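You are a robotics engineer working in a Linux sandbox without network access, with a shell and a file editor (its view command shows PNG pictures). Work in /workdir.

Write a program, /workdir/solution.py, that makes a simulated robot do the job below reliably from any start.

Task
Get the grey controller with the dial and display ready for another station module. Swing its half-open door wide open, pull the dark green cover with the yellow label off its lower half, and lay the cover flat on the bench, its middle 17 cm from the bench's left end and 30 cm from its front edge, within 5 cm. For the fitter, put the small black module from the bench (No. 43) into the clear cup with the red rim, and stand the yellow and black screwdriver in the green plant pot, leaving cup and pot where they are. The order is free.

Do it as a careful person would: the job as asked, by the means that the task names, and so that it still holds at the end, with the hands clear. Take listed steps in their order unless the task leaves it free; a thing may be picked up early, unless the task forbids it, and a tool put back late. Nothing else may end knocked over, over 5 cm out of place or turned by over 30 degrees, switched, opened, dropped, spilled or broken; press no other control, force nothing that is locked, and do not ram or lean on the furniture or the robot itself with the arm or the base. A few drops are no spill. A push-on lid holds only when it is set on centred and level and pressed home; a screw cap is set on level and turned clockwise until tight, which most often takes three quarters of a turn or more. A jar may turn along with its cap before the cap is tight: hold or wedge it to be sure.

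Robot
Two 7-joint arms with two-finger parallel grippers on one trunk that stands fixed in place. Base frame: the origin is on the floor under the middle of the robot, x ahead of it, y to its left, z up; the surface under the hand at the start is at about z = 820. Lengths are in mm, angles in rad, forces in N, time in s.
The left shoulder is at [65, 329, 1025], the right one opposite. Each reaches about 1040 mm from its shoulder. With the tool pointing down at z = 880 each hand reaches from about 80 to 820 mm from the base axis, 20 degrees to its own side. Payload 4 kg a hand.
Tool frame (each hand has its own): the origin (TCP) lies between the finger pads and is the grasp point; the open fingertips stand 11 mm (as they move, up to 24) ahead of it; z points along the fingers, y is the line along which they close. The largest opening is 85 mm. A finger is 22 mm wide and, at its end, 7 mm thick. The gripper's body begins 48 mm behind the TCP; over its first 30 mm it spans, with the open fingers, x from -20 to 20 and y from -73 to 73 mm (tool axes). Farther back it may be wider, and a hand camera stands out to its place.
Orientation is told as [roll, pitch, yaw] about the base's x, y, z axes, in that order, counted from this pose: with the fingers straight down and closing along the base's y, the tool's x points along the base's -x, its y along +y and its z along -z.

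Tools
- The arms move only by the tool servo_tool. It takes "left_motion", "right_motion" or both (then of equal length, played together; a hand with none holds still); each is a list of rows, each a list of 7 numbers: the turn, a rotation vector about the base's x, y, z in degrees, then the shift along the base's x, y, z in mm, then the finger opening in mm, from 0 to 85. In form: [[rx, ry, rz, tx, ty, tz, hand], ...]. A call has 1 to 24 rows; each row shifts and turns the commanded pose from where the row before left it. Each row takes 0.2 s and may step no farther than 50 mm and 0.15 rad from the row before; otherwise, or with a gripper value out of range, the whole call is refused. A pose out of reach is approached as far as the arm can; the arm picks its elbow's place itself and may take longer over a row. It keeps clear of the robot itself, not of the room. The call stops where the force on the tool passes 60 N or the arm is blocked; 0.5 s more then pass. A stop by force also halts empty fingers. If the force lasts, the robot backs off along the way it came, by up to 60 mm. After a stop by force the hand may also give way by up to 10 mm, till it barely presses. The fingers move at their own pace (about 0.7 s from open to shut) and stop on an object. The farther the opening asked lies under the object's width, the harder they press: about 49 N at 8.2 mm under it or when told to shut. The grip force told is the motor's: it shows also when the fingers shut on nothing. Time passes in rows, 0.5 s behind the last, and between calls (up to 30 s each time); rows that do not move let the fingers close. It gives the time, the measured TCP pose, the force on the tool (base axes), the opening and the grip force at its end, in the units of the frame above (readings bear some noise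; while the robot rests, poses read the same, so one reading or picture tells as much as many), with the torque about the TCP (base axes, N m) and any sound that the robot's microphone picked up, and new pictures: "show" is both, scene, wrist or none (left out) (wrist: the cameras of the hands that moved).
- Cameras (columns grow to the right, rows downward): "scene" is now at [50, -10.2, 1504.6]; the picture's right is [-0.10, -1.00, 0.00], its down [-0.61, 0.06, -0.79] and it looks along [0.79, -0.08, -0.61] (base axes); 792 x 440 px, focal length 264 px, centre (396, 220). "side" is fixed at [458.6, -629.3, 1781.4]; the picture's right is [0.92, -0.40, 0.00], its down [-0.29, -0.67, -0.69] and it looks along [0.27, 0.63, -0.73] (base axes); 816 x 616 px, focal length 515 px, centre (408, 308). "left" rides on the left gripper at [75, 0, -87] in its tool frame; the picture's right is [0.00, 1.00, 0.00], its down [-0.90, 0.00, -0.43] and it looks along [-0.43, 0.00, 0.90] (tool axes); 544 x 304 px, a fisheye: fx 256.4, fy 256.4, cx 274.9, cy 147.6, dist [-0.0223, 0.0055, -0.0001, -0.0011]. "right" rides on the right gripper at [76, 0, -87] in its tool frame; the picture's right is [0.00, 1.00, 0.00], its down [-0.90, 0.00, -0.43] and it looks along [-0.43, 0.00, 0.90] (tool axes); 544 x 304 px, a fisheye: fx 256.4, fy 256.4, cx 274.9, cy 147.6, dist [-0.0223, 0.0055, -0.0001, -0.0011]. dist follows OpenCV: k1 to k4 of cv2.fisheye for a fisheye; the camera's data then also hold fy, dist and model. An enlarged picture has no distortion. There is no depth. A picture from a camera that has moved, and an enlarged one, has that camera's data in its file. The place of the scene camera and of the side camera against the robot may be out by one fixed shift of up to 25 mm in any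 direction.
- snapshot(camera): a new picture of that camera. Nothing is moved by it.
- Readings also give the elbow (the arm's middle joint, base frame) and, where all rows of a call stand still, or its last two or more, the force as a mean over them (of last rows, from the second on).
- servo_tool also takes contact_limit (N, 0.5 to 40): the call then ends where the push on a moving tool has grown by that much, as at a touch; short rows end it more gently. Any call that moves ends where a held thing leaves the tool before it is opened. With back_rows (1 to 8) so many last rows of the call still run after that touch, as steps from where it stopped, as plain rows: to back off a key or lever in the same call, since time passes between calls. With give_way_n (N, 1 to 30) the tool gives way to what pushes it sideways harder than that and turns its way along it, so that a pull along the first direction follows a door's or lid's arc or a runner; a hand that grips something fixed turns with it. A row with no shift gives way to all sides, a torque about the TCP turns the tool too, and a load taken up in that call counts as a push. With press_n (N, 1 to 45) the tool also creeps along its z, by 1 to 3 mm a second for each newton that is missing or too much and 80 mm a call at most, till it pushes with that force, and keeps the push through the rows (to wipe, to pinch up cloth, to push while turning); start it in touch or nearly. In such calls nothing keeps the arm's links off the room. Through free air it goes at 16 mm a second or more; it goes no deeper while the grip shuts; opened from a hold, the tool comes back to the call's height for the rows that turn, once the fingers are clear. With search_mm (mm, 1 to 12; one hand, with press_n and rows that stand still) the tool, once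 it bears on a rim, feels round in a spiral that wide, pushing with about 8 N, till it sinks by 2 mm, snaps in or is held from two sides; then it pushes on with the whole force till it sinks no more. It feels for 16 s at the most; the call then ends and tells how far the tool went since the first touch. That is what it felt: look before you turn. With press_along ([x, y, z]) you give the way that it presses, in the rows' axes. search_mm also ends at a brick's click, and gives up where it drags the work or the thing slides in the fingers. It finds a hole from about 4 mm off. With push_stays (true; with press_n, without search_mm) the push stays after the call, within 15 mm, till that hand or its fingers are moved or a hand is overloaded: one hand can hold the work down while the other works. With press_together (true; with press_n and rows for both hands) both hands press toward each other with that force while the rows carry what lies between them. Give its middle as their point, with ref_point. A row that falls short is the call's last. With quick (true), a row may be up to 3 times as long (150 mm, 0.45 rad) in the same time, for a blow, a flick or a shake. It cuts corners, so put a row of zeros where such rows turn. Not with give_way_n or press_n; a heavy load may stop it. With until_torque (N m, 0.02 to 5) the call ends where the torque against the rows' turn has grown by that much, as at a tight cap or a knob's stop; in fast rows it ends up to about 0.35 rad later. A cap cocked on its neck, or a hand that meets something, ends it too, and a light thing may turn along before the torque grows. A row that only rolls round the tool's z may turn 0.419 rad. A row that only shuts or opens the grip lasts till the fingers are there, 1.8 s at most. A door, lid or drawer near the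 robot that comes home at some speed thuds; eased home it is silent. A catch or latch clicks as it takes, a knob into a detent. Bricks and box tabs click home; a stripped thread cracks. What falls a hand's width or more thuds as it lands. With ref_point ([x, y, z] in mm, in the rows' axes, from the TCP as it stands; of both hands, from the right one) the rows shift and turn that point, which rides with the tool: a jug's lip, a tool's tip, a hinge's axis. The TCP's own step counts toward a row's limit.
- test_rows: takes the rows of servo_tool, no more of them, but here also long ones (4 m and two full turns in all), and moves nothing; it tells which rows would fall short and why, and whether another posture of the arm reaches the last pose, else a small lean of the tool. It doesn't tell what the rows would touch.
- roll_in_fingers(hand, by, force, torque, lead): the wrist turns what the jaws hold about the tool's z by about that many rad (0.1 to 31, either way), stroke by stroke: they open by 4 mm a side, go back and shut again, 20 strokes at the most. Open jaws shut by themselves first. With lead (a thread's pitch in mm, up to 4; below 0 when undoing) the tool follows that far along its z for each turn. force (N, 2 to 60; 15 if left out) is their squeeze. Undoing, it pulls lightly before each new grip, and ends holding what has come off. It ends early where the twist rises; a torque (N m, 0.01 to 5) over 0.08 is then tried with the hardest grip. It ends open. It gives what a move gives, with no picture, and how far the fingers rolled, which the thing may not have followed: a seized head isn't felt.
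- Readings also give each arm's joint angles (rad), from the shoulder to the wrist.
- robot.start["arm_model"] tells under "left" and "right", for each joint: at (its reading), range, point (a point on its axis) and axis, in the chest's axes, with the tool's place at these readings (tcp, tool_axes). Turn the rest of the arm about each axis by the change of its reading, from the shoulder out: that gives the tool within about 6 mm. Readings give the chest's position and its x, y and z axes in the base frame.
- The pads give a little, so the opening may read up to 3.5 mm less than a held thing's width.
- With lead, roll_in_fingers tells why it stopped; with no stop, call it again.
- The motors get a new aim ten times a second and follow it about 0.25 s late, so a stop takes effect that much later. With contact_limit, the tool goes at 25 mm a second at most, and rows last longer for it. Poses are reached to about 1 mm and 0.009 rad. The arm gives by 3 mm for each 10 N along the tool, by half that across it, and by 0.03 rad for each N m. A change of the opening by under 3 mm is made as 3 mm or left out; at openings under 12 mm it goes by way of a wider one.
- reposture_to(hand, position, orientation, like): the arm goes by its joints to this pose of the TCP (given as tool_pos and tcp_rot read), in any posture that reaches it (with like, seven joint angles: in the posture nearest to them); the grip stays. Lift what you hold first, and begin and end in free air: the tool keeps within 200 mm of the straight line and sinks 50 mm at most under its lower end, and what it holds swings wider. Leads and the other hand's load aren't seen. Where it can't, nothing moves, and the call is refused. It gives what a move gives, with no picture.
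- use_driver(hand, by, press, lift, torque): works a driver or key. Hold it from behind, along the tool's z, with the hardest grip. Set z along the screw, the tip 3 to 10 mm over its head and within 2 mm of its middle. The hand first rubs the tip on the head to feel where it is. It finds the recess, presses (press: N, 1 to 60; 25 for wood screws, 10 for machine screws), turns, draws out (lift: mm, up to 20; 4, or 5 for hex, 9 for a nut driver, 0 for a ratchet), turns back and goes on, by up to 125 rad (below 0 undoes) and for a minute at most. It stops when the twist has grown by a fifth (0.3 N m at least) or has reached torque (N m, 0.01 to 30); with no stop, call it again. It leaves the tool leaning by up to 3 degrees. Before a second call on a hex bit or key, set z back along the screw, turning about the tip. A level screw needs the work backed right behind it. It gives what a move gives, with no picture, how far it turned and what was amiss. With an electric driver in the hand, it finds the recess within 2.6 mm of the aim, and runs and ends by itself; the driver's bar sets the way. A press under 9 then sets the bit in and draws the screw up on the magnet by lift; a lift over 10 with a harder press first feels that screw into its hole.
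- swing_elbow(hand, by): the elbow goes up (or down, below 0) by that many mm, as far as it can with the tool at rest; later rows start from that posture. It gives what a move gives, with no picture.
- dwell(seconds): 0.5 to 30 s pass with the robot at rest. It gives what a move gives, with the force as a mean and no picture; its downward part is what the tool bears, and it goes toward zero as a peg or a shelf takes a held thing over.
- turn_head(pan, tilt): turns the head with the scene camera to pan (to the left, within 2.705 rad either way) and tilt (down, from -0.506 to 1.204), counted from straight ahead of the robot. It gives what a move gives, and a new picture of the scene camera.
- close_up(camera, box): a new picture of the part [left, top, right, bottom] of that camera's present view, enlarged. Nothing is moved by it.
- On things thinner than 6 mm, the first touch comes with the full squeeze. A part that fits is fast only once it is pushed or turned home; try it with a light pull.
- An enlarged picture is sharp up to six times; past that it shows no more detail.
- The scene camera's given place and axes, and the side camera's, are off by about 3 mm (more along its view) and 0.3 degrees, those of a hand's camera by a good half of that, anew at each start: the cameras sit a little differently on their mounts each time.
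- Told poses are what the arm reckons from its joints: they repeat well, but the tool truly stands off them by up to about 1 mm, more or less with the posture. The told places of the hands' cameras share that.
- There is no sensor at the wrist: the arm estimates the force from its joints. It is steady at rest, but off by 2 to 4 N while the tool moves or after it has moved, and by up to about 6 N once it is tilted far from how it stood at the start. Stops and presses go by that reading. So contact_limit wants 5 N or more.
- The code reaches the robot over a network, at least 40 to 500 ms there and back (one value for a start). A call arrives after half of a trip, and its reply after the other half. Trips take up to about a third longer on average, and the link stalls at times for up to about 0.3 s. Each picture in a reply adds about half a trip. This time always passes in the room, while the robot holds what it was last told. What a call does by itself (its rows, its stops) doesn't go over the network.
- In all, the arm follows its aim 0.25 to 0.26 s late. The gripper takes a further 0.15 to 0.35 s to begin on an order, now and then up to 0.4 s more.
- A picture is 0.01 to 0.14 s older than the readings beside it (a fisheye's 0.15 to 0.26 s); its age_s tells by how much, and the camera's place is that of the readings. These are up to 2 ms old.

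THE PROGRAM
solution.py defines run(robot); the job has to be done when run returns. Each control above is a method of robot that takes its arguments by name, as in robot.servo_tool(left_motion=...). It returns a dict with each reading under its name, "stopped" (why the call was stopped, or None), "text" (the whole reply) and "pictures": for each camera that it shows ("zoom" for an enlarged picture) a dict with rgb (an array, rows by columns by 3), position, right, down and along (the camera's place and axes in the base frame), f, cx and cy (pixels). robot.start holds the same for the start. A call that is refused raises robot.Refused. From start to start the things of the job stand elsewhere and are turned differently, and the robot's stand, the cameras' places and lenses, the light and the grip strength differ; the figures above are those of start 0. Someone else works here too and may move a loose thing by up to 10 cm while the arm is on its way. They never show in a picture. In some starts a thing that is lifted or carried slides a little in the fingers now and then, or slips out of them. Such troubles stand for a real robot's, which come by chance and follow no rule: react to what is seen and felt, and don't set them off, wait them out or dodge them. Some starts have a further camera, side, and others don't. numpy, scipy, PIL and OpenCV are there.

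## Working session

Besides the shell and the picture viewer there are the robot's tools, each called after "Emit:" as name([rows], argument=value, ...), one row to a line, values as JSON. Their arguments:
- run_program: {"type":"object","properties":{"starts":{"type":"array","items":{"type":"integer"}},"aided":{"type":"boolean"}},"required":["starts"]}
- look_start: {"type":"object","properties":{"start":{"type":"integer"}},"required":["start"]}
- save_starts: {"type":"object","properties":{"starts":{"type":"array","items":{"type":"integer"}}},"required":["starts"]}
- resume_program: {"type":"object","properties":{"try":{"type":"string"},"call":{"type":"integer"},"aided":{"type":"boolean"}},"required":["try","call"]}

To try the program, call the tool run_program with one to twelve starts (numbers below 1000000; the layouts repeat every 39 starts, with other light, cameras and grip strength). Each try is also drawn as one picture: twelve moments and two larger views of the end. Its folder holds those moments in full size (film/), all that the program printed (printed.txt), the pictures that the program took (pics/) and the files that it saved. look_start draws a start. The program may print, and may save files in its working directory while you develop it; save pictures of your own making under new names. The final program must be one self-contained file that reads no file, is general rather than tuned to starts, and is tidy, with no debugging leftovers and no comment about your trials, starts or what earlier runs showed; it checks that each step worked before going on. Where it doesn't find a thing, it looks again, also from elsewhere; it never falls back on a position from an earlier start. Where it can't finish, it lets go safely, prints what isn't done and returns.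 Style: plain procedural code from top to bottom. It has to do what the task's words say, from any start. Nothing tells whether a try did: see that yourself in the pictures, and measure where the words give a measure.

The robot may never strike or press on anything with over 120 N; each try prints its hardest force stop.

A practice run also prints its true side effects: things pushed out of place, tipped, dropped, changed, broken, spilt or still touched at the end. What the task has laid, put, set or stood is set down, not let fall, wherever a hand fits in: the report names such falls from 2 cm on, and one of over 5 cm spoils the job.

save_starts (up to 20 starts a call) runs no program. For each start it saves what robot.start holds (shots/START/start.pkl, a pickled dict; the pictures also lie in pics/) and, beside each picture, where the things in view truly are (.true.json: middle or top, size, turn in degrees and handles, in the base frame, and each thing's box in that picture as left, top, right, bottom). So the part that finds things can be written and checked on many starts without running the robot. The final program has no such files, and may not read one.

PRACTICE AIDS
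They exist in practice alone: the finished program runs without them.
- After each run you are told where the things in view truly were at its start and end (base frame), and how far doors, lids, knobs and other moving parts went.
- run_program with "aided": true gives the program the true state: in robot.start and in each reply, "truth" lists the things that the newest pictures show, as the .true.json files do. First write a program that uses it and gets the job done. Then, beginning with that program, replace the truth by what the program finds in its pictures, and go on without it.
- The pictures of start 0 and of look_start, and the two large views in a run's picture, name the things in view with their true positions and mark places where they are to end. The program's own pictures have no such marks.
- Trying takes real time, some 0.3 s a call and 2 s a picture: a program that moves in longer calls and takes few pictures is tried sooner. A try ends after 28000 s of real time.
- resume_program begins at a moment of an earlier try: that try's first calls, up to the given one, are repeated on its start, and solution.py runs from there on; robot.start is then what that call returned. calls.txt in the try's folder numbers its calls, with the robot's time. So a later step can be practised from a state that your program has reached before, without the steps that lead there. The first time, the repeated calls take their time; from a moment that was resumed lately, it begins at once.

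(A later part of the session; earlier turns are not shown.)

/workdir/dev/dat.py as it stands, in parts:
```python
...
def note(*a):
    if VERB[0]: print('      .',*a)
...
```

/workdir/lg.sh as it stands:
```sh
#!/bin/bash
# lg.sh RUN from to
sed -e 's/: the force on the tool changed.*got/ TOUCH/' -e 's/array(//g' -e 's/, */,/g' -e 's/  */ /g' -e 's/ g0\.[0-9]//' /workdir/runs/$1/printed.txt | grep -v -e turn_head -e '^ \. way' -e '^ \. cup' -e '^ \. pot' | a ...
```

```bash
cd /workdir && ./lg.sh 025_start37 80 122 | grep -vE "close_up|snapshot|driver|SEEN (cup|pot|scr)|\. module" | sed 's/ F\[[^]]*\]//' | cut -c1-110
```

```text
 SEEN module [410.8 164.1 837. ] ERR [4.8 4.1 1. ]
== module_is_in_cup -> False 20
== put_module_in_cup
 . choose 1008 ('left',0.0,7.5,[-0.08,0.45,-0.56,1.59,0.1 ,1.28,0.67]))
 [81] 208.7 repos l p[414.6,336.8,1064.4] w30.0 dq 0.02 
 [82] 210.8 repos l p[435.4,174.8,979.4] w30.0 dq 0.00 
 . choose 1 ('left',0.0,6.0,[-0.07,0.45,-0.56,1.59,0.1 ,1.28,0.68]))
 [83] 212.6 servo l p[435.5,175.3,979.7] w22.0 
 . choose 1 ('left',0,6.0,[-0.08,0.45,-0.56,1.59,0.1 ,1.28,0.68]))
 [84] 214.2 servo l p[428.7,170.7,929.7] w22.0 
 SEEN module [406.3 159.8 837. ] ERR [ 0.3 -0.2 1. ]
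 [87] 217.9 servo l p[428.8,171.1,929.7] w64.0 
 . choose 1 ('left',0,5.2,[-0.05,0.5 ,-0.54,1.7 ,0.13,1.13,0.65]))
 [88] 219.5 servo l p[406.1,160.2,912.3] w63.5 
 SEEN module [407. 160.2 837. ] ERR [1. 0.2 1. ]
 [91] 222.5 servo l p[406.9,160.1,886.6] w63.5 
 [92] 225.2 servo l p[406.9,159.8,852.6] w64.0 
 [93] 227.6 servo l p[406.8,159.9,852.6] w48.8 g39.1 
 T station module [407.0,161.0,872.0] -64.0 158 
 [94] 229.3 servo l p[406.6,160.2,887.5] w48.8 
 T station module [399.0,157.0,836.0] -65.0 158 
 [95] 231.2 servo l p[406.7,160.2,887.2] w55.2 
 [96] 233.0 servo l p[406.7,160.2,887.2] w64.5 
 [97] 235.3 servo l p[406.9,160.0,982.3] w64.5 
== put_module_in_cup -> None 24
== module_is_in_cup
 [98] 238.9 repos l p[420.0,442.4,1087.7] w64.5 dq 0.01 
 [99] 242.5 repos l p[213.8,786.3,1142.4] w64.5 dq 0.05 
 SEEN module [404.1 161.1 837. ] ERR [5.1 4.1 1. ]
== module_is_in_cup -> False 26
== put_module_in_cup
 . choose 1008 ('left',0.0,7.8,[-0.07,0.44,-0.56,1.61,0.1 ,1.27,0.66]))
 [103] 253.5 repos l p[424.9,281.1,1059.4] w64.5 dq 0.01 
 [104] 255.3 repos l p[429.5,171.8,979.7] w64.5 dq 0.04 
 . choose 1 ('left',0.0,6.4,[-0.05,0.43,-0.52,1.61,0.08,1.27,0.67]))
 [105] 258.3 servo l p[429.0,172.0,979.9] w22.0 
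 . choose 1 ('left',0,6.4,[-0.05,0.43,-0.52,1.61,0.08,1.27,0.67]))
 [106] 259.8 servo l p[421.1,169.3,929.2] w22.0 
 SEEN module [399.7 157. 837. ] ERR [ 0.7 -0. 1. ]
 [109] 263.9 servo l p[421.4,168.7,929.8] w64.5 
 . choose 1 ('left',0,5.6,[-0.03,0.48,-0.51,1.72,0.1 ,1.11,0.65]))
 [110] 265.4 servo l p[399.3,157.5,911.2] w64.5 
 SEEN module [398.8 156.4 837. ] ERR [-0.2 -0.6 1. ]
 [113] 268.4 servo l p[399.5,157.3,911.4] w64.5 
 . choose 1 ('left',0,7.4,[ 0.11,0.38,-0.47,1.91,0.22,0.9 ,0.45]))
 [114] 270.6 servo l p[399.1,155.7,912.9] w64.5 
 SEEN module [399.4 157. 837. ] ERR [ 0.4 -0. 1. ]
 [117] 275.0 servo l p[399.0,157.4,886.9] w64.5 
 [118] 277.7 servo l p[399.1,158.1,851.8] w64.5 
 [119] 280.2 servo l p[399.3,158.1,852.3] w48.8 g39.5 
 T station module [400.0,156.0,871.0] -65.0 158 
 [120] 281.7 servo l p[398.7,156.4,886.8] w48.8 g39.2 
 INHAND module [ 1. -1. 16.]
 . choose 49 ('left',5.3,12.0,[ 0.1 ,0.43,-0.48,1.95,0.26,0.82,0.41]))
 T station module [482.0,42.0,950.0] -145.0 158 
 [121] 287.6 servo l p[481.8,42.7,966.3] w48.8 g39.5 
 INHAND module [ 0. -1. 16.]
 T station module [484.0,38.0,881.0] 160.0 158 
 [122] 291.4 servo l p[485.5,38.3,896.7] w48.8 g39.7 
 INHAND module [ 1. -1. 16.]
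 T station module [485.0,38.0,837.0] 160.0 158 
```

```bash
cd /workdir && cmp solution.py dev/final_v3.py && echo same && grep -c "note(" solution.py
```

```text
same
0
```

Emit:
run_program(starts=[206,208,210,212,214,216,217,219,220,222,223,225])

```text
start 206: the program ran to its end; ended at 303 s after 145 calls; force stops 0; side effects: none; picture: runs/026_start206/film.png
truly, at the start (base frame, mm): controller door middle [725.0, 149.0, 1277.0], turned to 80.0 degrees (shut 0.0, open 165.0); terminal cover middle [874.0, -30.0, 1224.0], turned -90.0 degrees; bench top top [565.0, -480.0, 820.0], turned -90.0 degrees; station module middle [613.0, 75.0, 837.0], turned -82.0 degrees; catch cup middle [503.0, -99.0, 868.0], turned -27.0 degrees; flat screwdriver middle [344.0, 54.0, 835.0], turned 98.0 degrees; plastic plant pot middle [603.0, -389.0, 880.0], turned -51.0 degrees; door latch middle [603.0, 134.0, 1258.0], turned to 0.0 degrees (shut 90.0, open 0.0); block battery middle [616.0, -249.0, 828.0], turned -70.0 degrees; sponge middle [330.0, -600.0, 836.0]
truly, at the end (base frame, mm): controller door middle [839.0, 307.0, 1277.0], turned to 160.3 degrees (shut 0.0, open 165.0); terminal cover middle [489.0, 116.0, 829.0], turned -90.0 degrees; bench top top [565.0, -480.0, 820.0], turned -90.0 degrees; station module middle [507.0, -99.0, 841.0], turned 166.0 degrees; catch cup middle [504.0, -97.0, 868.0], turned -27.0 degrees; flat screwdriver middle [624.0, -423.0, 927.0], turned 121.0 degrees; plastic plant pot middle [603.0, -389.0, 880.0], turned -51.0 degrees; insulating tape middle [300.0, -800.0, 829.0], turned -90.0 degrees; sponge middle [330.0, -600.0, 836.0]; cross screwdriver middle [270.0, -1050.0, 835.0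], turned -90.0 degrees; barbed elbow middle [487.0, -902.0, 831.0], turned -90.0 degrees; pipe offcut middle [500.0, -760.0, 828.0], turned -60.0 degrees; barbed tee middle [487.0, -968.0, 831.0], turned -90.0 degrees
truly, parts that move: controller door turns from 0 (shut) to 165 (open) degrees: 80 at the start, 80 to 160.3 on the way, 160.3 at the end; door latch turns from 90 (shut) to 0 (open) degrees: 0 at the start, 0 to 0 on the way, 0 at the end; drip timer door turns from 0 (shut) to 115 (open) degrees: 0 at the start, 0 to 0 on the way, 0 at the end; controller dial turns from 0 (shut) to 315 (open) degrees: 0 at the start, 0 to 0 on the way, 0 at the end; receiver antenna turns from 0 (shut) to 90 (open) degrees: 0 at the start, 0 to 0 on the way, 0 at the end; station one bleed lever turns from 0 (shut) to 90 (open) degrees: 0 at the start, 0 to 0 on the way, 0 at the end; controller start button slides from 0 (shut) to 2 (open) mm: -0 at the start, -0 to -0 on the way, -0 at the end; next button slides from 0 (shut) to 2 (open) mm: -0 at the start, -0 to -0 on the way, -0 at the end
All done.

start 208: the program ran to its end; ended at 283 s after 125 calls; force stops 0; side effects: none; picture: runs/026_start208/film.png
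truly, at the start (base frame, mm): controller door middle [775.0, 199.0, 1277.0], turned to 80.0 degrees (shut 0.0, open 165.0); terminal cover middle [924.0, 20.0, 1224.0], turned -90.0 degrees; bench top top [615.0, -430.0, 820.0], turned -90.0 degrees; station module middle [663.0, 125.0, 837.0], turned -82.0 degrees; catch cup middle [701.0, -63.0, 868.0], turned 121.0 degrees; flat screwdriver middle [344.0, -64.0, 835.0], turned -47.0 degrees; plastic plant pot middle [513.0, -172.0, 880.0], turned -178.0 degrees; door latch middle [653.0, 184.0, 1258.0], turned to 0.0 degrees (shut 90.0, open 0.0); sponge middle [380.0, -550.0, 836.0]; block battery middle [666.0, -199.0, 828.0], turned -70.0 degrees
truly, at the end (base frame, mm): controller door middle [887.0, 357.0, 1277.0], turned to 159.6 degrees (shut 0.0, open 165.0); terminal cover middle [536.0, 174.0, 829.0], turned -91.0 degrees; bench top top [615.0, -430.0, 820.0], turned -90.0 degrees; station module middle [704.0, -60.0, 841.0], turned 117.0 degrees; catch cup middle [704.0, -59.0, 868.0], turned 122.0 degrees; flat screwdriver middle [531.0, -138.0, 926.0], turned -122.0 degrees; plastic plant pot middle [512.0, -172.0, 880.0], turned -178.0 degrees; insulating tape middle [350.0, -750.0, 829.0], turned -90.0 degrees; cross screwdriver middle [320.0, -1000.0, 835.0], turned -90.0 degrees; sponge middle [380.0, -550.0, 836.0]; barbed elbow middle [537.0, -852.0, 831.0], turned -90.0 degrees
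truly, parts that move: controller door turns from 0 (shut) to 165 (open) degrees: 80 at the start, 80 to 159.6 on the way, 159.6 at the end; door latch turns from 90 (shut) to 0 (open) degrees: 0 at the start, 0 to 0 on the way, 0 at the end; drip timer door turns from 0 (shut) to 115 (open) degrees: 0 at the start, 0 to 0 on the way, 0 at the end; station one bleed lever turns from 0 (shut) to 90 (open) degrees: 0 at the start, 0 to 0 on the way, 0 at the end; controller dial turns from 0 (shut) to 315 (open) degrees: 0 at the start, 0 to 0 on the way, 0 at the end; rain bypass switch slides from 0 (shut) to 13 (open) mm: -0 at the start, -0 to -0 on the way, -0 at the end; receiver antenna turns from 0 (shut) to 90 (open) degrees: 0 at the start, 0 to 0 on the way, 0 at the end; controller start button slides from 0 (shut) to 2 (open) mm: -0 at the start, -0 to -0 on the way, -0 at the end
All done.

start 210: the program ran to its end; ended at 260 s after 125 calls; force stops 0; side effects: none; picture: runs/026_start210/film.png
truly, at the start (base frame, mm): controller door middle [725.0, 99.0, 1277.0], turned to 80.0 degrees (shut 0.0, open 165.0); terminal cover middle [874.0, -80.0, 1224.0], turned -90.0 degrees; bench top top [565.0, -530.0, 820.0], turned -90.0 degrees; station module middle [613.0, 25.0, 837.0], turned -82.0 degrees; catch cup middle [602.0, -161.0, 868.0], turned 131.0 degrees; flat screwdriver middle [308.0, 47.0, 835.0], turned 4.0 degrees; plastic plant pot middle [615.0, -505.0, 880.0], turned 72.0 degrees; door latch middle [603.0, 84.0, 1258.0], turned to 0.0 degrees (shut 90.0, open 0.0); block battery middle [616.0, -299.0, 828.0], turned -70.0 degrees; sponge middle [330.0, -650.0, 836.0]
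truly, at the end (base frame, mm): controller door middle [839.0, 257.0, 1277.0], turned to 160.1 degrees (shut 0.0, open 165.0); terminal cover middle [488.0, 66.0, 829.0], turned -90.0 degrees; bench top top [565.0, -530.0, 820.0], turned -90.0 degrees; station module middle [596.0, -166.0, 841.0], turned 6.0 degrees; catch cup middle [601.0, -164.0, 868.0], turned 132.0 degrees; flat screwdriver middle [654.0, -488.0, 927.0], turned -150.0 degrees; plastic plant pot middle [617.0, -504.0, 880.0], turned 73.0 degrees; insulating tape middle [300.0, -850.0, 829.0], turned -90.0 degrees; sponge middle [330.0, -650.0, 836.0]; pipe offcut middle [500.0, -810.0, 828.0], turned -60.0 degrees; cross screwdriver middle [270.0, -1100.0, 835.0], turned -90.0 degrees; barbed elbow middle [487.0, -952.0, 831.0], turned -90.0 degrees
truly, parts that move: controller door turns from 0 (shut) to 165 (open) degrees: 80 at the start, 80 to 160.1 on the way, 160.1 at the end; door latch turns from 90 (shut) to 0 (open) degrees: 0 at the start, 0 to 0 on the way, 0 at the end; controller dial turns from 0 (shut) to 315 (open) degrees: 0 at the start, 0 to 0 on the way, 0 at the end; drip timer door turns from 0 (shut) to 115 (open) degrees: 0 at the start, 0 to 0 on the way, 0 at the end; rain bypass switch slides from 0 (shut) to 13 (open) mm: -0 at the start, -0 to -0 on the way, -0 at the end; controller start button slides from 0 (shut) to 2 (open) mm: -0 at the start, -0 to -0 on the way, -0 at the end; next button slides from 0 (shut) to 2 (open) mm: -0 at the start, -0 to -0 on the way, -0 at the end; receiver antenna turns from 0 (shut) to 90 (open) degrees: 0 at the start, 0 to 0 on the way, 0 at the end
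All done.

start 212: the program ran to its end; ended at 267 s after 126 calls; force stops 0; side effects: none; picture: runs/026_start212/film.png
truly, at the start (base frame, mm): controller door middle [725.0, 199.0, 1277.0], turned to 80.0 degrees (shut 0.0, open 165.0); terminal cover middle [874.0, 20.0, 1224.0], turned -90.0 degrees; bench top top [565.0, -430.0, 820.0], turned -90.0 degrees; station module middle [613.0, 125.0, 837.0], turned -82.0 degrees; catch cup middle [685.0, 7.0, 868.0], turned -140.0 degrees; flat screwdriver middle [281.0, 42.0, 835.0], turned 48.0 degrees; plastic plant pot middle [464.0, -211.0, 880.0], turned 168.0 degrees; door latch middle [603.0, 184.0, 1258.0], turned to 0.0 degrees (shut 90.0, open 0.0); sponge middle [330.0, -550.0, 836.0]; block battery middle [616.0, -199.0, 828.0], turned -70.0 degrees; catch cup middle [655.0, -560.0, 868.0], turned -90.0 degrees
truly, at the end (base frame, mm): controller door middle [839.0, 357.0, 1277.0], turned to 160.1 degrees (shut 0.0, open 165.0); terminal cover middle [488.0, 162.0, 829.0], turned -90.0 degrees; bench top top [565.0, -430.0, 820.0], turned -90.0 degrees; station module middle [700.0, 6.0, 841.0], turned 101.0 degrees; catch cup middle [695.0, 6.0, 868.0], turned -141.0 degrees; flat screwdriver middle [482.0, -177.0, 926.0], turned -125.0 degrees; plastic plant pot middle [464.0, -212.0, 880.0], turned 168.0 degrees; insulating tape middle [300.0, -750.0, 829.0], turned -90.0 degrees; cross screwdriver middle [270.0, -1000.0, 835.0], turned -90.0 degrees; sponge middle [330.0, -550.0, 836.0]; barbed elbow middle [487.0, -852.0, 831.0], turned -90.0 degrees; barbed tee middle [487.0, -918.0, 831.0], turned -90.0 degrees; pipe offcut middle [500.0, -710.0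, 828.0], turned -60.0 degrees; samples tray middle [510.0, -890.0, 840.0], turned -90.0 degrees
truly, parts that move: controller door turns from 0 (shut) to 165 (open) degrees: 80 at the start, 80 to 160.1 on the way, 160.1 at the end; door latch turns from 90 (shut) to 0 (open) degrees: 0 at the start, 0 to 0 on the way, 0 at the end; drip timer door turns from 0 (shut) to 115 (open) degrees: 0 at the start, 0 to 0 on the way, 0 at the end; station one bleed lever turns from 0 (shut) to 90 (open) degrees: 0 at the start, 0 to 0 on the way, 0 at the end; rain bypass switch slides from 0 (shut) to 13 (open) mm: -0 at the start, -0 to -0 on the way, -0 at the end; controller dial turns from 0 (shut) to 315 (open) degrees: 0 at the start, 0 to 0 on the way, 0 at the end; receiver antenna turns from 0 (shut) to 90 (open) degrees: 0 at the start, 0 to 0 on the way, 0 at the end; controller start button slides from 0 (shut) to 2 (open) mm: -0 at the start, -0 to -0 on the way, -0 at the end
All done.

start 214: the program ran to its end; ended at 292 s after 131 calls; force stops 0; side effects: none; picture: runs/026_start214/film.png
truly, at the start (base frame, mm): controller door middle [725.0, 149.0, 1277.0], turned to 80.0 degrees (shut 0.0, open 165.0); terminal cover middle [874.0, -30.0, 1224.0], turned -90.0 degrees; bench top top [565.0, -480.0, 820.0], turned -90.0 degrees; station module middle [613.0, 75.0, 837.0], turned -82.0 degrees; catch cup middle [694.0, -43.0, 868.0], turned 7.0 degrees; flat screwdriver middle [256.0, 167.0, 835.0], turned 127.0 degrees; plastic plant pot middle [452.0, -254.0, 880.0], turned -45.0 degrees; door latch middle [603.0, 134.0, 1258.0], turned to 0.0 degrees (shut 90.0, open 0.0); block battery middle [616.0, -249.0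, 828.0], turned -70.0 degrees; sponge middle [330.0, -600.0, 836.0]
truly, at the end (base frame, mm): controller door middle [843.0, 308.0, 1277.0], turned to 161.8 degrees (shut 0.0, open 165.0); terminal cover middle [498.0, 126.0, 829.0], turned -91.0 degrees; bench top top [565.0, -480.0, 820.0], turned -90.0 degrees; station module middle [708.0, -41.0, 841.0], turned 125.0 degrees; catch cup middle [705.0, -44.0, 868.0], turned 6.0 degrees; flat screwdriver middle [444.0, -281.0, 908.0], turned 60.0 degrees; plastic plant pot middle [451.0, -257.0, 880.0], turned -48.0 degrees; insulating tape middle [300.0, -800.0, 829.0], turned -90.0 degrees; sponge middle [330.0, -600.0, 836.0]; cross screwdriver middle [270.0, -1050.0, 835.0], turned -90.0 degrees; barbed elbow middle [487.0, -902.0, 831.0], turned -90.0 degrees; pipe offcut middle [500.0, -760.0, 828.0], turned -60.0 degrees; barbed tee middle [487.0, -968.0, 831.0], turned -90.0 degrees
truly, parts that move: controller door turns from 0 (shut) to 165 (open) degrees: 80 at the start, 80 to 161.8 on the way, 161.8 at the end; door latch turns from 90 (shut) to 0 (open) degrees: 0 at the start, 0 to 0 on the way, 0 at the end; drip timer door turns from 0 (shut) to 115 (open) degrees: 0 at the start, 0 to 0 on the way, 0 at the end; controller dial turns from 0 (shut) to 315 (open) degrees: 0 at the start, 0 to 0 on the way, 0 at the end; rain bypass switch slides from 0 (shut) to 13 (open) mm: -0 at the start, -0 to -0 on the way, -0 at the end; station one bleed lever turns from 0 (shut) to 90 (open) degrees: 0 at the start, 0 to 0 on the way, 0 at the end; controller start button slides from 0 (shut) to 2 (open) mm: -0 at the start, -0 to -0 on the way, -0 at the end; receiver antenna turns from 0 (shut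) to 90 (open) degrees: 0 at the start, 0 to 0 on the way, 0 at the end
All done.

start 216: the program ran to its end; ended at 299 s after 135 calls; force stops 0; side effects: none; picture: runs/026_start216/film.png
truly, at the start (base frame, mm): controller door middle [725.0, 99.0, 1277.0], turned to 80.0 degrees (shut 0.0, open 165.0); terminal cover middle [874.0, -80.0, 1224.0], turned -90.0 degrees; bench top top [565.0, -530.0, 820.0], turned -90.0 degrees; station module middle [613.0, 25.0, 837.0], turned -82.0 degrees; catch cup middle [504.0, -203.0, 868.0], turned -12.0 degrees; flat screwdriver middle [324.0, -302.0, 835.0], turned -87.0 degrees; plastic plant pot middle [543.0, -432.0, 880.0], turned 27.0 degrees; door latch middle [603.0, 84.0, 1258.0], turned to 0.0 degrees (shut 90.0, open 0.0); block battery middle [616.0, -299.0, 828.0], turned -70.0 degrees; sponge middle [330.0, -650.0, 836.0]
truly, at the end (base frame, mm): controller door middle [840.0, 257.0, 1277.0], turned to 160.5 degrees (shut 0.0, open 165.0); terminal cover middle [482.0, 71.0, 829.0], turned -90.0 degrees; bench top top [565.0, -530.0, 820.0], turned -90.0 degrees; station module middle [501.0, -208.0, 841.0], turned -1.0 degrees; catch cup middle [500.0, -203.0, 868.0], turned -14.0 degrees; flat screwdriver middle [582.0, -410.0, 927.0], turned -150.0 degrees; plastic plant pot middle [547.0, -430.0, 880.0], turned 26.0 degrees; insulating tape middle [300.0, -850.0, 829.0], turned -90.0 degrees; sponge middle [330.0, -650.0, 836.0]; pipe offcut middle [500.0, -810.0, 828.0], turned -60.0 degrees; cross screwdriver middle [270.0, -1100.0, 835.0], turned -90.0 degrees; barbed elbow middle [487.0, -952.0, 831.0], turned -90.0 degrees
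truly, parts that move: controller door turns from 0 (shut) to 165 (open) degrees: 80 at the start, 80 to 160.5 on the way, 160.5 at the end; door latch turns from 90 (shut) to 0 (open) degrees: 0 at the start, 0 to 0 on the way, 0 at the end; controller dial turns from 0 (shut) to 315 (open) degrees: 0 at the start, 0 to 0 on the way, 0 at the end; drip timer door turns from 0 (shut) to 115 (open) degrees: 0 at the start, 0 to 0 on the way, 0 at the end; program slider slides from 0 (shut) to 20 (open) mm: 0 at the start, 0 to 0 on the way, 0 at the end; rain bypass switch slides from 0 (shut) to 13 (open) mm: -0 at the start, -0 to -0 on the way, -0 at the end; receiver antenna turns from 0 (shut) to 90 (open) degrees: 0 at the start, 0 to 0 on the way, 0 at the end; controller start button slides from 0 (shut) to 2 (open) mm: -0 at the start, -0 to -0 on the way, -0 at the end
All done.

start 217: the program ran to its end; ended at 265 s after 125 calls; force stops 0; side effects: none; picture: runs/026_start217/film.png
truly, at the start (base frame, mm): controller door middle [725.0, 149.0, 1277.0], turned to 80.0 degrees (shut 0.0, open 165.0); terminal cover middle [874.0, -30.0, 1224.0], turned -90.0 degrees; station module middle [613.0, 75.0, 837.0], turned -82.0 degrees; catch cup middle [534.0, -128.0, 868.0], turned -160.0 degrees; flat screwdriver middle [387.0, -129.0, 835.0], turned 69.0 degrees; plastic plant pot middle [517.0, -384.0, 880.0], turned -38.0 degrees; door latch middle [603.0, 134.0, 1258.0], turned to 0.0 degrees (shut 90.0, open 0.0); block battery middle [616.0, -249.0, 828.0], turned -70.0 degrees; sponge middle [330.0, -600.0, 836.0]
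truly, at the end (base frame, mm): controller door middle [839.0, 307.0, 1277.0], turned to 160.3 degrees (shut 0.0, open 165.0); terminal cover middle [488.0, 114.0, 829.0], turned -90.0 degrees; bench top top [565.0, -480.0, 820.0], turned -90.0 degrees; station module middle [527.0, -131.0, 842.0], turned 1.0 degrees; catch cup middle [533.0, -131.0, 868.0], turned -159.0 degrees; flat screwdriver middle [481.0, -371.0, 921.0], turned -26.0 degrees; plastic plant pot middle [518.0, -384.0, 880.0], turned -38.0 degrees; insulating tape middle [300.0, -800.0, 829.0], turned -90.0 degrees; sponge middle [330.0, -600.0, 836.0]; cross screwdriver middle [270.0, -1050.0, 835.0], turned -90.0 degrees; barbed elbow middle [487.0, -902.0, 831.0], turned -90.0 degrees; pipe offcut middle [500.0, -760.0, 828.0], turned -60.0 degrees; barbed tee middle [487.0, -968.0, 831.0], turned -90.0 degrees
truly, parts that move: controller door turns from 0 (shut) to 165 (open) degrees: 80 at the start, 80 to 160.3 on the way, 160.3 at the end; door latch turns from 90 (shut) to 0 (open) degrees: 0 at the start, 0 to 0 on the way, 0 at the end; drip timer door turns from 0 (shut) to 115 (open) degrees: 0 at the start, 0 to 0 on the way, 0 at the end; controller dial turns from 0 (shut) to 315 (open) degrees: 0 at the start, 0 to 0 on the way, 0 at the end; station one bleed lever turns from 0 (shut) to 90 (open) degrees: 0 at the start, 0 to 0 on the way, 0 at the end; controller start button slides from 0 (shut) to 2 (open) mm: -0 at the start, -0 to -0 on the way, -0 at the end; receiver antenna turns from 0 (shut) to 90 (open) degrees: 0 at the start, 0 to 0 on the way, 0 at the end; next button slides from 0 (shut) to 2 (open) mm: -0 at the start, -0 to -0 on the way, -0 at the end
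All done.

start 219: the program ran to its end; ended at 513 s after 226 calls; force stops 0; side effects: none; picture: runs/026_start219/film.png
truly, at the start (base frame, mm): controller door middle [775.0, 199.0, 1277.0], turned to 80.0 degrees (shut 0.0, open 165.0); terminal cover middle [924.0, 20.0, 1224.0], turned -90.0 degrees; bench top top [615.0, -430.0, 820.0], turned -90.0 degrees; station module middle [663.0, 125.0, 837.0], turned -82.0 degrees; catch cup middle [706.0, -40.0, 868.0], turned 34.0 degrees; flat screwdriver middle [411.0, 39.0, 835.0], turned -76.0 degrees; plastic plant pot middle [513.0, -437.0, 880.0], turned -155.0 degrees; door latch middle [653.0, 184.0, 1258.0], turned to 0.0 degrees (shut 90.0, open 0.0); sponge middle [380.0, -550.0, 836.0]; block battery middle [666.0, -199.0, 828.0], turned -70.0 degrees
truly, at the end (base frame, mm): controller door middle [887.0, 356.0, 1277.0], turned to 159.3 degrees (shut 0.0, open 165.0); terminal cover middle [540.0, 160.0, 829.0], turned -90.0 degrees; bench top top [615.0, -430.0, 820.0], turned -90.0 degrees; station module middle [711.0, -33.0, 841.0], turned 129.0 degrees; catch cup middle [711.0, -34.0, 868.0], turned 34.0 degrees; flat screwdriver middle [581.0, -392.0, 920.0], turned -157.0 degrees; plastic plant pot middle [512.0, -438.0, 880.0], turned -154.0 degrees; insulating tape middle [350.0, -750.0, 829.0], turned -90.0 degrees; cross screwdriver middle [320.0, -1000.0, 835.0], turned -90.0 degrees; sponge middle [380.0, -550.0, 836.0]; barbed elbow middle [537.0, -852.0, 831.0], turned -90.0 degrees
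truly, parts that move: controller door turns from 0 (shut) to 165 (open) degrees: 80 at the start, 80 to 159.3 on the way, 159.3 at the end; door latch turns from 90 (shut) to 0 (open) degrees: 0 at the start, 0 to 0 on the way, 0 at the end; drip timer door turns from 0 (shut) to 115 (open) degrees: 0 at the start, 0 to 0 on the way, 0 at the end; station one bleed lever turns from 0 (shut) to 90 (open) degrees: 0 at the start, 0 to 0 on the way, 0 at the end; controller dial turns from 0 (shut) to 315 (open) degrees: 0 at the start, 0 to 0 on the way, 0 at the end; controller start button slides from 0 (shut) to 2 (open) mm: -0 at the start, -0 to -0 on the way, -0 at the end; program slider slides from 0 (shut) to 20 (open) mm: 0 at the start, 0 to 0 on the way, 0 at the end; receiver antenna turns from 0 (shut) to 90 (open) degrees: 0 at the start, 0 to 0 on the way, 0 at the end
Not done: stand the screwdriver in the pot

start 220: the program ran to its end; ended at 329 s after 126 calls; force stops 0; side effects: none; picture: runs/026_start220/film.png
truly, at the start (base frame, mm): controller door middle [825.0, 249.0, 1277.0], turned to 80.0 degrees (shut 0.0, open 165.0); terminal cover middle [974.0, 70.0, 1224.0], turned -90.0 degrees; bench top top [665.0, -380.0, 820.0], turned -90.0 degrees; station module middle [713.0, 175.0, 837.0], turned -82.0 degrees; catch cup middle [591.0, 22.0, 868.0], turned 68.0 degrees; flat screwdriver middle [378.0, 90.0, 835.0], turned -127.0 degrees; plastic plant pot middle [579.0, -351.0, 880.0], turned -39.0 degrees; sponge middle [430.0, -500.0, 836.0]; door latch middle [703.0, 234.0, 1258.0], turned to 0.0 degrees (shut 90.0, open 0.0)
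truly, at the end (base frame, mm): controller door middle [942.0, 408.0, 1277.0], turned to 161.4 degrees (shut 0.0, open 165.0); terminal cover middle [592.0, 210.0, 829.0], turned -90.0 degrees; bench top top [665.0, -380.0, 820.0], turned -90.0 degrees; station module middle [595.0, 29.0, 841.0], turned -139.0 degrees; catch cup middle [595.0, 28.0, 868.0], turned 70.0 degrees; flat screwdriver middle [615.0, -331.0, 927.0], turned -146.0 degrees; plastic plant pot middle [580.0, -351.0, 880.0], turned -39.0 degrees; insulating tape middle [400.0, -700.0, 829.0], turned -90.0 degrees; cross screwdriver middle [370.0, -950.0, 835.0], turned -90.0 degrees
truly, parts that move: controller door turns from 0 (shut) to 165 (open) degrees: 80 at the start, 80 to 161.4 on the way, 161.4 at the end; door latch turns from 90 (shut) to 0 (open) degrees: 0 at the start, 0 to 0 on the way, 0 at the end; station one bleed lever turns from 0 (shut) to 90 (open) degrees: 0 at the start, 0 to 0 on the way, 0 at the end; drip timer door turns from 0 (shut) to 115 (open) degrees: 0 at the start, 0 to 0 on the way, 0 at the end; rain bypass switch slides from 0 (shut) to 13 (open) mm: -0 at the start, -0 to -0 on the way, -0 at the end; station three bleed lever turns from 0 (shut) to 90 (open) degrees: 0 at the start, 0 to 0 on the way, 0 at the end; rain sensor test pin slides from 0 (shut) to 4 (open) mm: -0 at the start, -0 to -0 on the way, -0 at the end; controller dial turns from 0 (shut) to 315 (open) degrees: 0 at the start, 0 to 0 on the way, 0 at the end
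All done.

start 222: the program ran to its end; ended at 290 s after 127 calls; force stops 0; side effects: none; picture: runs/026_start222/film.png
truly, at the start (base frame, mm): controller door middle [775.0, 199.0, 1277.0], turned to 80.0 degrees (shut 0.0, open 165.0); terminal cover middle [924.0, 20.0, 1224.0], turned -90.0 degrees; bench top top [615.0, -430.0, 820.0], turned -90.0 degrees; station module middle [663.0, 125.0, 837.0], turned -82.0 degrees; catch cup middle [744.0, -38.0, 868.0], turned 5.0 degrees; flat screwdriver middle [412.0, -82.0, 835.0], turned 46.0 degrees; plastic plant pot middle [577.0, -380.0, 880.0], turned -83.0 degrees; door latch middle [653.0, 184.0, 1258.0], turned to 0.0 degrees (shut 90.0, open 0.0); sponge middle [380.0, -550.0, 836.0]; block battery middle [666.0, -199.0, 828.0], turned -70.0 degrees
truly, at the end (base frame, mm): controller door middle [887.0, 357.0, 1277.0], turned to 159.5 degrees (shut 0.0, open 165.0); terminal cover middle [540.0, 169.0, 829.0], turned -90.0 degrees; bench top top [615.0, -430.0, 820.0], turned -90.0 degrees; station module middle [742.0, -38.0, 841.0], turned -87.0 degrees; catch cup middle [747.0, -38.0, 868.0], turned 4.0 degrees; flat screwdriver middle [616.0, -378.0, 927.0], turned -177.0 degrees; plastic plant pot middle [577.0, -380.0, 880.0], turned -83.0 degrees; insulating tape middle [350.0, -750.0, 829.0], turned -90.0 degrees; cross screwdriver middle [320.0, -1000.0, 835.0], turned -90.0 degrees; sponge middle [380.0, -550.0, 836.0]; barbed elbow middle [537.0, -852.0, 831.0], turned -90.0 degrees
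truly, parts that move: controller door turns from 0 (shut) to 165 (open) degrees: 80 at the start, 80 to 159.5 on the way, 159.5 at the end; door latch turns from 90 (shut) to 0 (open) degrees: 0 at the start, 0 to 0 on the way, 0 at the end; station one bleed lever turns from 0 (shut) to 90 (open) degrees: 0 at the start, 0 to 0 on the way, 0 at the end; drip timer door turns from 0 (shut) to 115 (open) degrees: 0 at the start, 0 to 0 on the way, 0 at the end; rain bypass switch slides from 0 (shut) to 13 (open) mm: -0 at the start, -0 to -0 on the way, -0 at the end; controller dial turns from 0 (shut) to 315 (open) degrees: 0 at the start, 0 to 0 on the way, 0 at the end; receiver antenna turns from 0 (shut) to 90 (open) degrees: 0 at the start, 0 to 0 on the way, 0 at the end; rain sensor test pin slides from 0 (shut) to 4 (open) mm: -0 at the start, -0 to -0 on the way, -0 at the end
All done.

start 223: the program ran to its end; ended at 629 s after 273 calls; force stops 0; side effects: cup tipped; cup was pushed out of place; cup was dropped, not set down; picture: runs/026_start223/film.png
truly, at the start (base frame, mm): controller door middle [725.0, 149.0, 1277.0], turned to 80.0 degrees (shut 0.0, open 165.0); terminal cover middle [874.0, -30.0, 1224.0], turned -90.0 degrees; bench top top [565.0, -480.0, 820.0], turned -90.0 degrees; station module middle [613.0, 75.0, 837.0], turned -82.0 degrees; catch cup middle [645.0, -82.0, 868.0], turned -8.0 degrees; flat screwdriver middle [389.0, 167.0, 835.0], turned 86.0 degrees; plastic plant pot middle [472.0, -487.0, 880.0], turned -86.0 degrees; door latch middle [603.0, 134.0, 1258.0], turned to 0.0 degrees (shut 90.0, open 0.0); block battery middle [616.0, -249.0, 828.0], turned -70.0 degrees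; sponge middle [330.0, -600.0, 836.0]
truly, at the end (base frame, mm): controller door middle [839.0, 307.0, 1277.0], turned to 160.3 degrees (shut 0.0, open 165.0); terminal cover middle [490.0, 119.0, 829.0], turned -90.0 degrees; bench top top [565.0, -480.0, 820.0], turned -90.0 degrees; station module middle [500.0, -407.0, 831.0], turned -74.0 degrees; catch cup middle [203.0, -105.0, 855.0], turned 52.0 degrees; flat screwdriver middle [507.0, -469.0, 926.0], turned -145.0 degrees; plastic plant pot middle [472.0, -487.0, 880.0], turned -85.0 degrees; insulating tape middle [300.0, -800.0, 829.0], turned -90.0 degrees; sponge middle [330.0, -600.0, 836.0]; cross screwdriver middle [270.0, -1050.0, 835.0], turned -90.0 degrees; barbed elbow middle [487.0, -902.0, 831.0], turned -90.0 degrees; pipe offcut middle [500.0, -760.0, 828.0], turned -60.0 degrees; barbed tee middle [487.0, -968.0, 831.0], turned -90.0 degrees
truly, parts that move: controller door turns from 0 (shut) to 165 (open) degrees: 80 at the start, 80 to 160.3 on the way, 160.3 at the end; door latch turns from 90 (shut) to 0 (open) degrees: 0 at the start, 0 to 0 on the way, 0 at the end; drip timer door turns from 0 (shut) to 115 (open) degrees: 0 at the start, 0 to 0 on the way, -0 at the end; controller dial turns from 0 (shut) to 315 (open) degrees: 0 at the start, 0 to 0 on the way, 0 at the end; rain bypass switch slides from 0 (shut) to 13 (open) mm: -0 at the start, -0 to -0 on the way, -0 at the end; station one bleed lever turns from 0 (shut) to 90 (open) degrees: 0 at the start, 0 to 0 on the way, 0 at the end; program slider slides from 0 (shut) to 20 (open) mm: 0 at the start, 0 to 0 on the way, 0 at the end; receiver antenna turns from 0 (shut) to 90 (open) degrees: 0 at the start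, 0 to 0 on the way, 0 at the end
Not done: put the module into the cup

start 225: the program ran to its end; ended at 347 s after 147 calls; force stops 0; side effects: none; picture: runs/026_start225/film.png
truly, at the start (base frame, mm): controller door middle [725.0, 199.0, 1277.0], turned to 80.0 degrees (shut 0.0, open 165.0); terminal cover middle [874.0, 20.0, 1224.0], turned -90.0 degrees; bench top top [565.0, -430.0, 820.0], turned -90.0 degrees; station module middle [613.0, 125.0, 837.0], turned -82.0 degrees; catch cup middle [631.0, -108.0, 868.0], turned -153.0 degrees; flat screwdriver middle [229.0, 210.0, 835.0], turned 97.0 degrees; plastic plant pot middle [450.0, -122.0, 880.0], turned -142.0 degrees; door latch middle [603.0, 184.0, 1258.0], turned to 0.0 degrees (shut 90.0, open 0.0); sponge middle [330.0, -550.0, 836.0]; block battery middle [616.0, -199.0, 828.0], turned -70.0 degrees; catch cup middle [655.0, -560.0, 868.0], turned -90.0 degrees
truly, at the end (base frame, mm): controller door middle [838.0, 357.0, 1277.0], turned to 159.8 degrees (shut 0.0, open 165.0); terminal cover middle [487.0, 157.0, 829.0], turned -90.0 degrees; bench top top [565.0, -430.0, 820.0], turned -90.0 degrees; station module middle [634.0, -106.0, 835.0], turned 136.0 degrees; catch cup middle [634.0, -110.0, 868.0], turned -155.0 degrees; flat screwdriver middle [426.0, -90.0, 927.0], turned -59.0 degrees; plastic plant pot middle [450.0, -122.0, 880.0], turned -142.0 degrees; insulating tape middle [300.0, -750.0, 829.0], turned -90.0 degrees; cross screwdriver middle [270.0, -1000.0, 835.0], turned -90.0 degrees; sponge middle [330.0, -550.0, 836.0]; barbed elbow middle [487.0, -852.0, 831.0], turned -90.0 degrees; barbed tee middle [487.0,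 -918.0, 831.0], turned -90.0 degrees; pipe offcut middle [500.0, -710.0, 828.0], turned -60.0 degrees; samples tray middle [510.0, -890.0, 840.0], turned -90.0 degrees
truly, parts that move: controller door turns from 0 (shut) to 165 (open) degrees: 80 at the start, 80 to 159.8 on the way, 159.8 at the end; door latch turns from 90 (shut) to 0 (open) degrees: 0 at the start, 0 to 0 on the way, 0 at the end; drip timer door turns from 0 (shut) to 115 (open) degrees: 0 at the start, 0 to 0 on the way, 0 at the end; station one bleed lever turns from 0 (shut) to 90 (open) degrees: 0 at the start, 0 to 0 on the way, 0 at the end; rain bypass switch slides from 0 (shut) to 13 (open) mm: -0 at the start, -0 to -0 on the way, -0 at the end; controller dial turns from 0 (shut) to 315 (open) degrees: 0 at the start, 0 to 0 on the way, 0 at the end; receiver antenna turns from 0 (shut) to 90 (open) degrees: 0 at the start, 0 to 0 on the way, 0 at the end; controller start button slides from 0 (shut) to 2 (open) mm: -0 at the start, -0 to -0 on the way, -0 at the end
All done.
```

```bash
cd /workdir; ls; ls runs | tail -15
```

```text
__pycache__
build.sh
dev
ed.py
ev.py
lg.sh
mont.py
pics
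runs
shots
solution.py
src
start0
summ.py
summ2.py
025_start18
025_start34
025_start37
026_start206
026_start208
026_start210
026_start212
026_start214
026_start216
026_start217
026_start219
026_start220
026_start222
026_start223
026_start225
```

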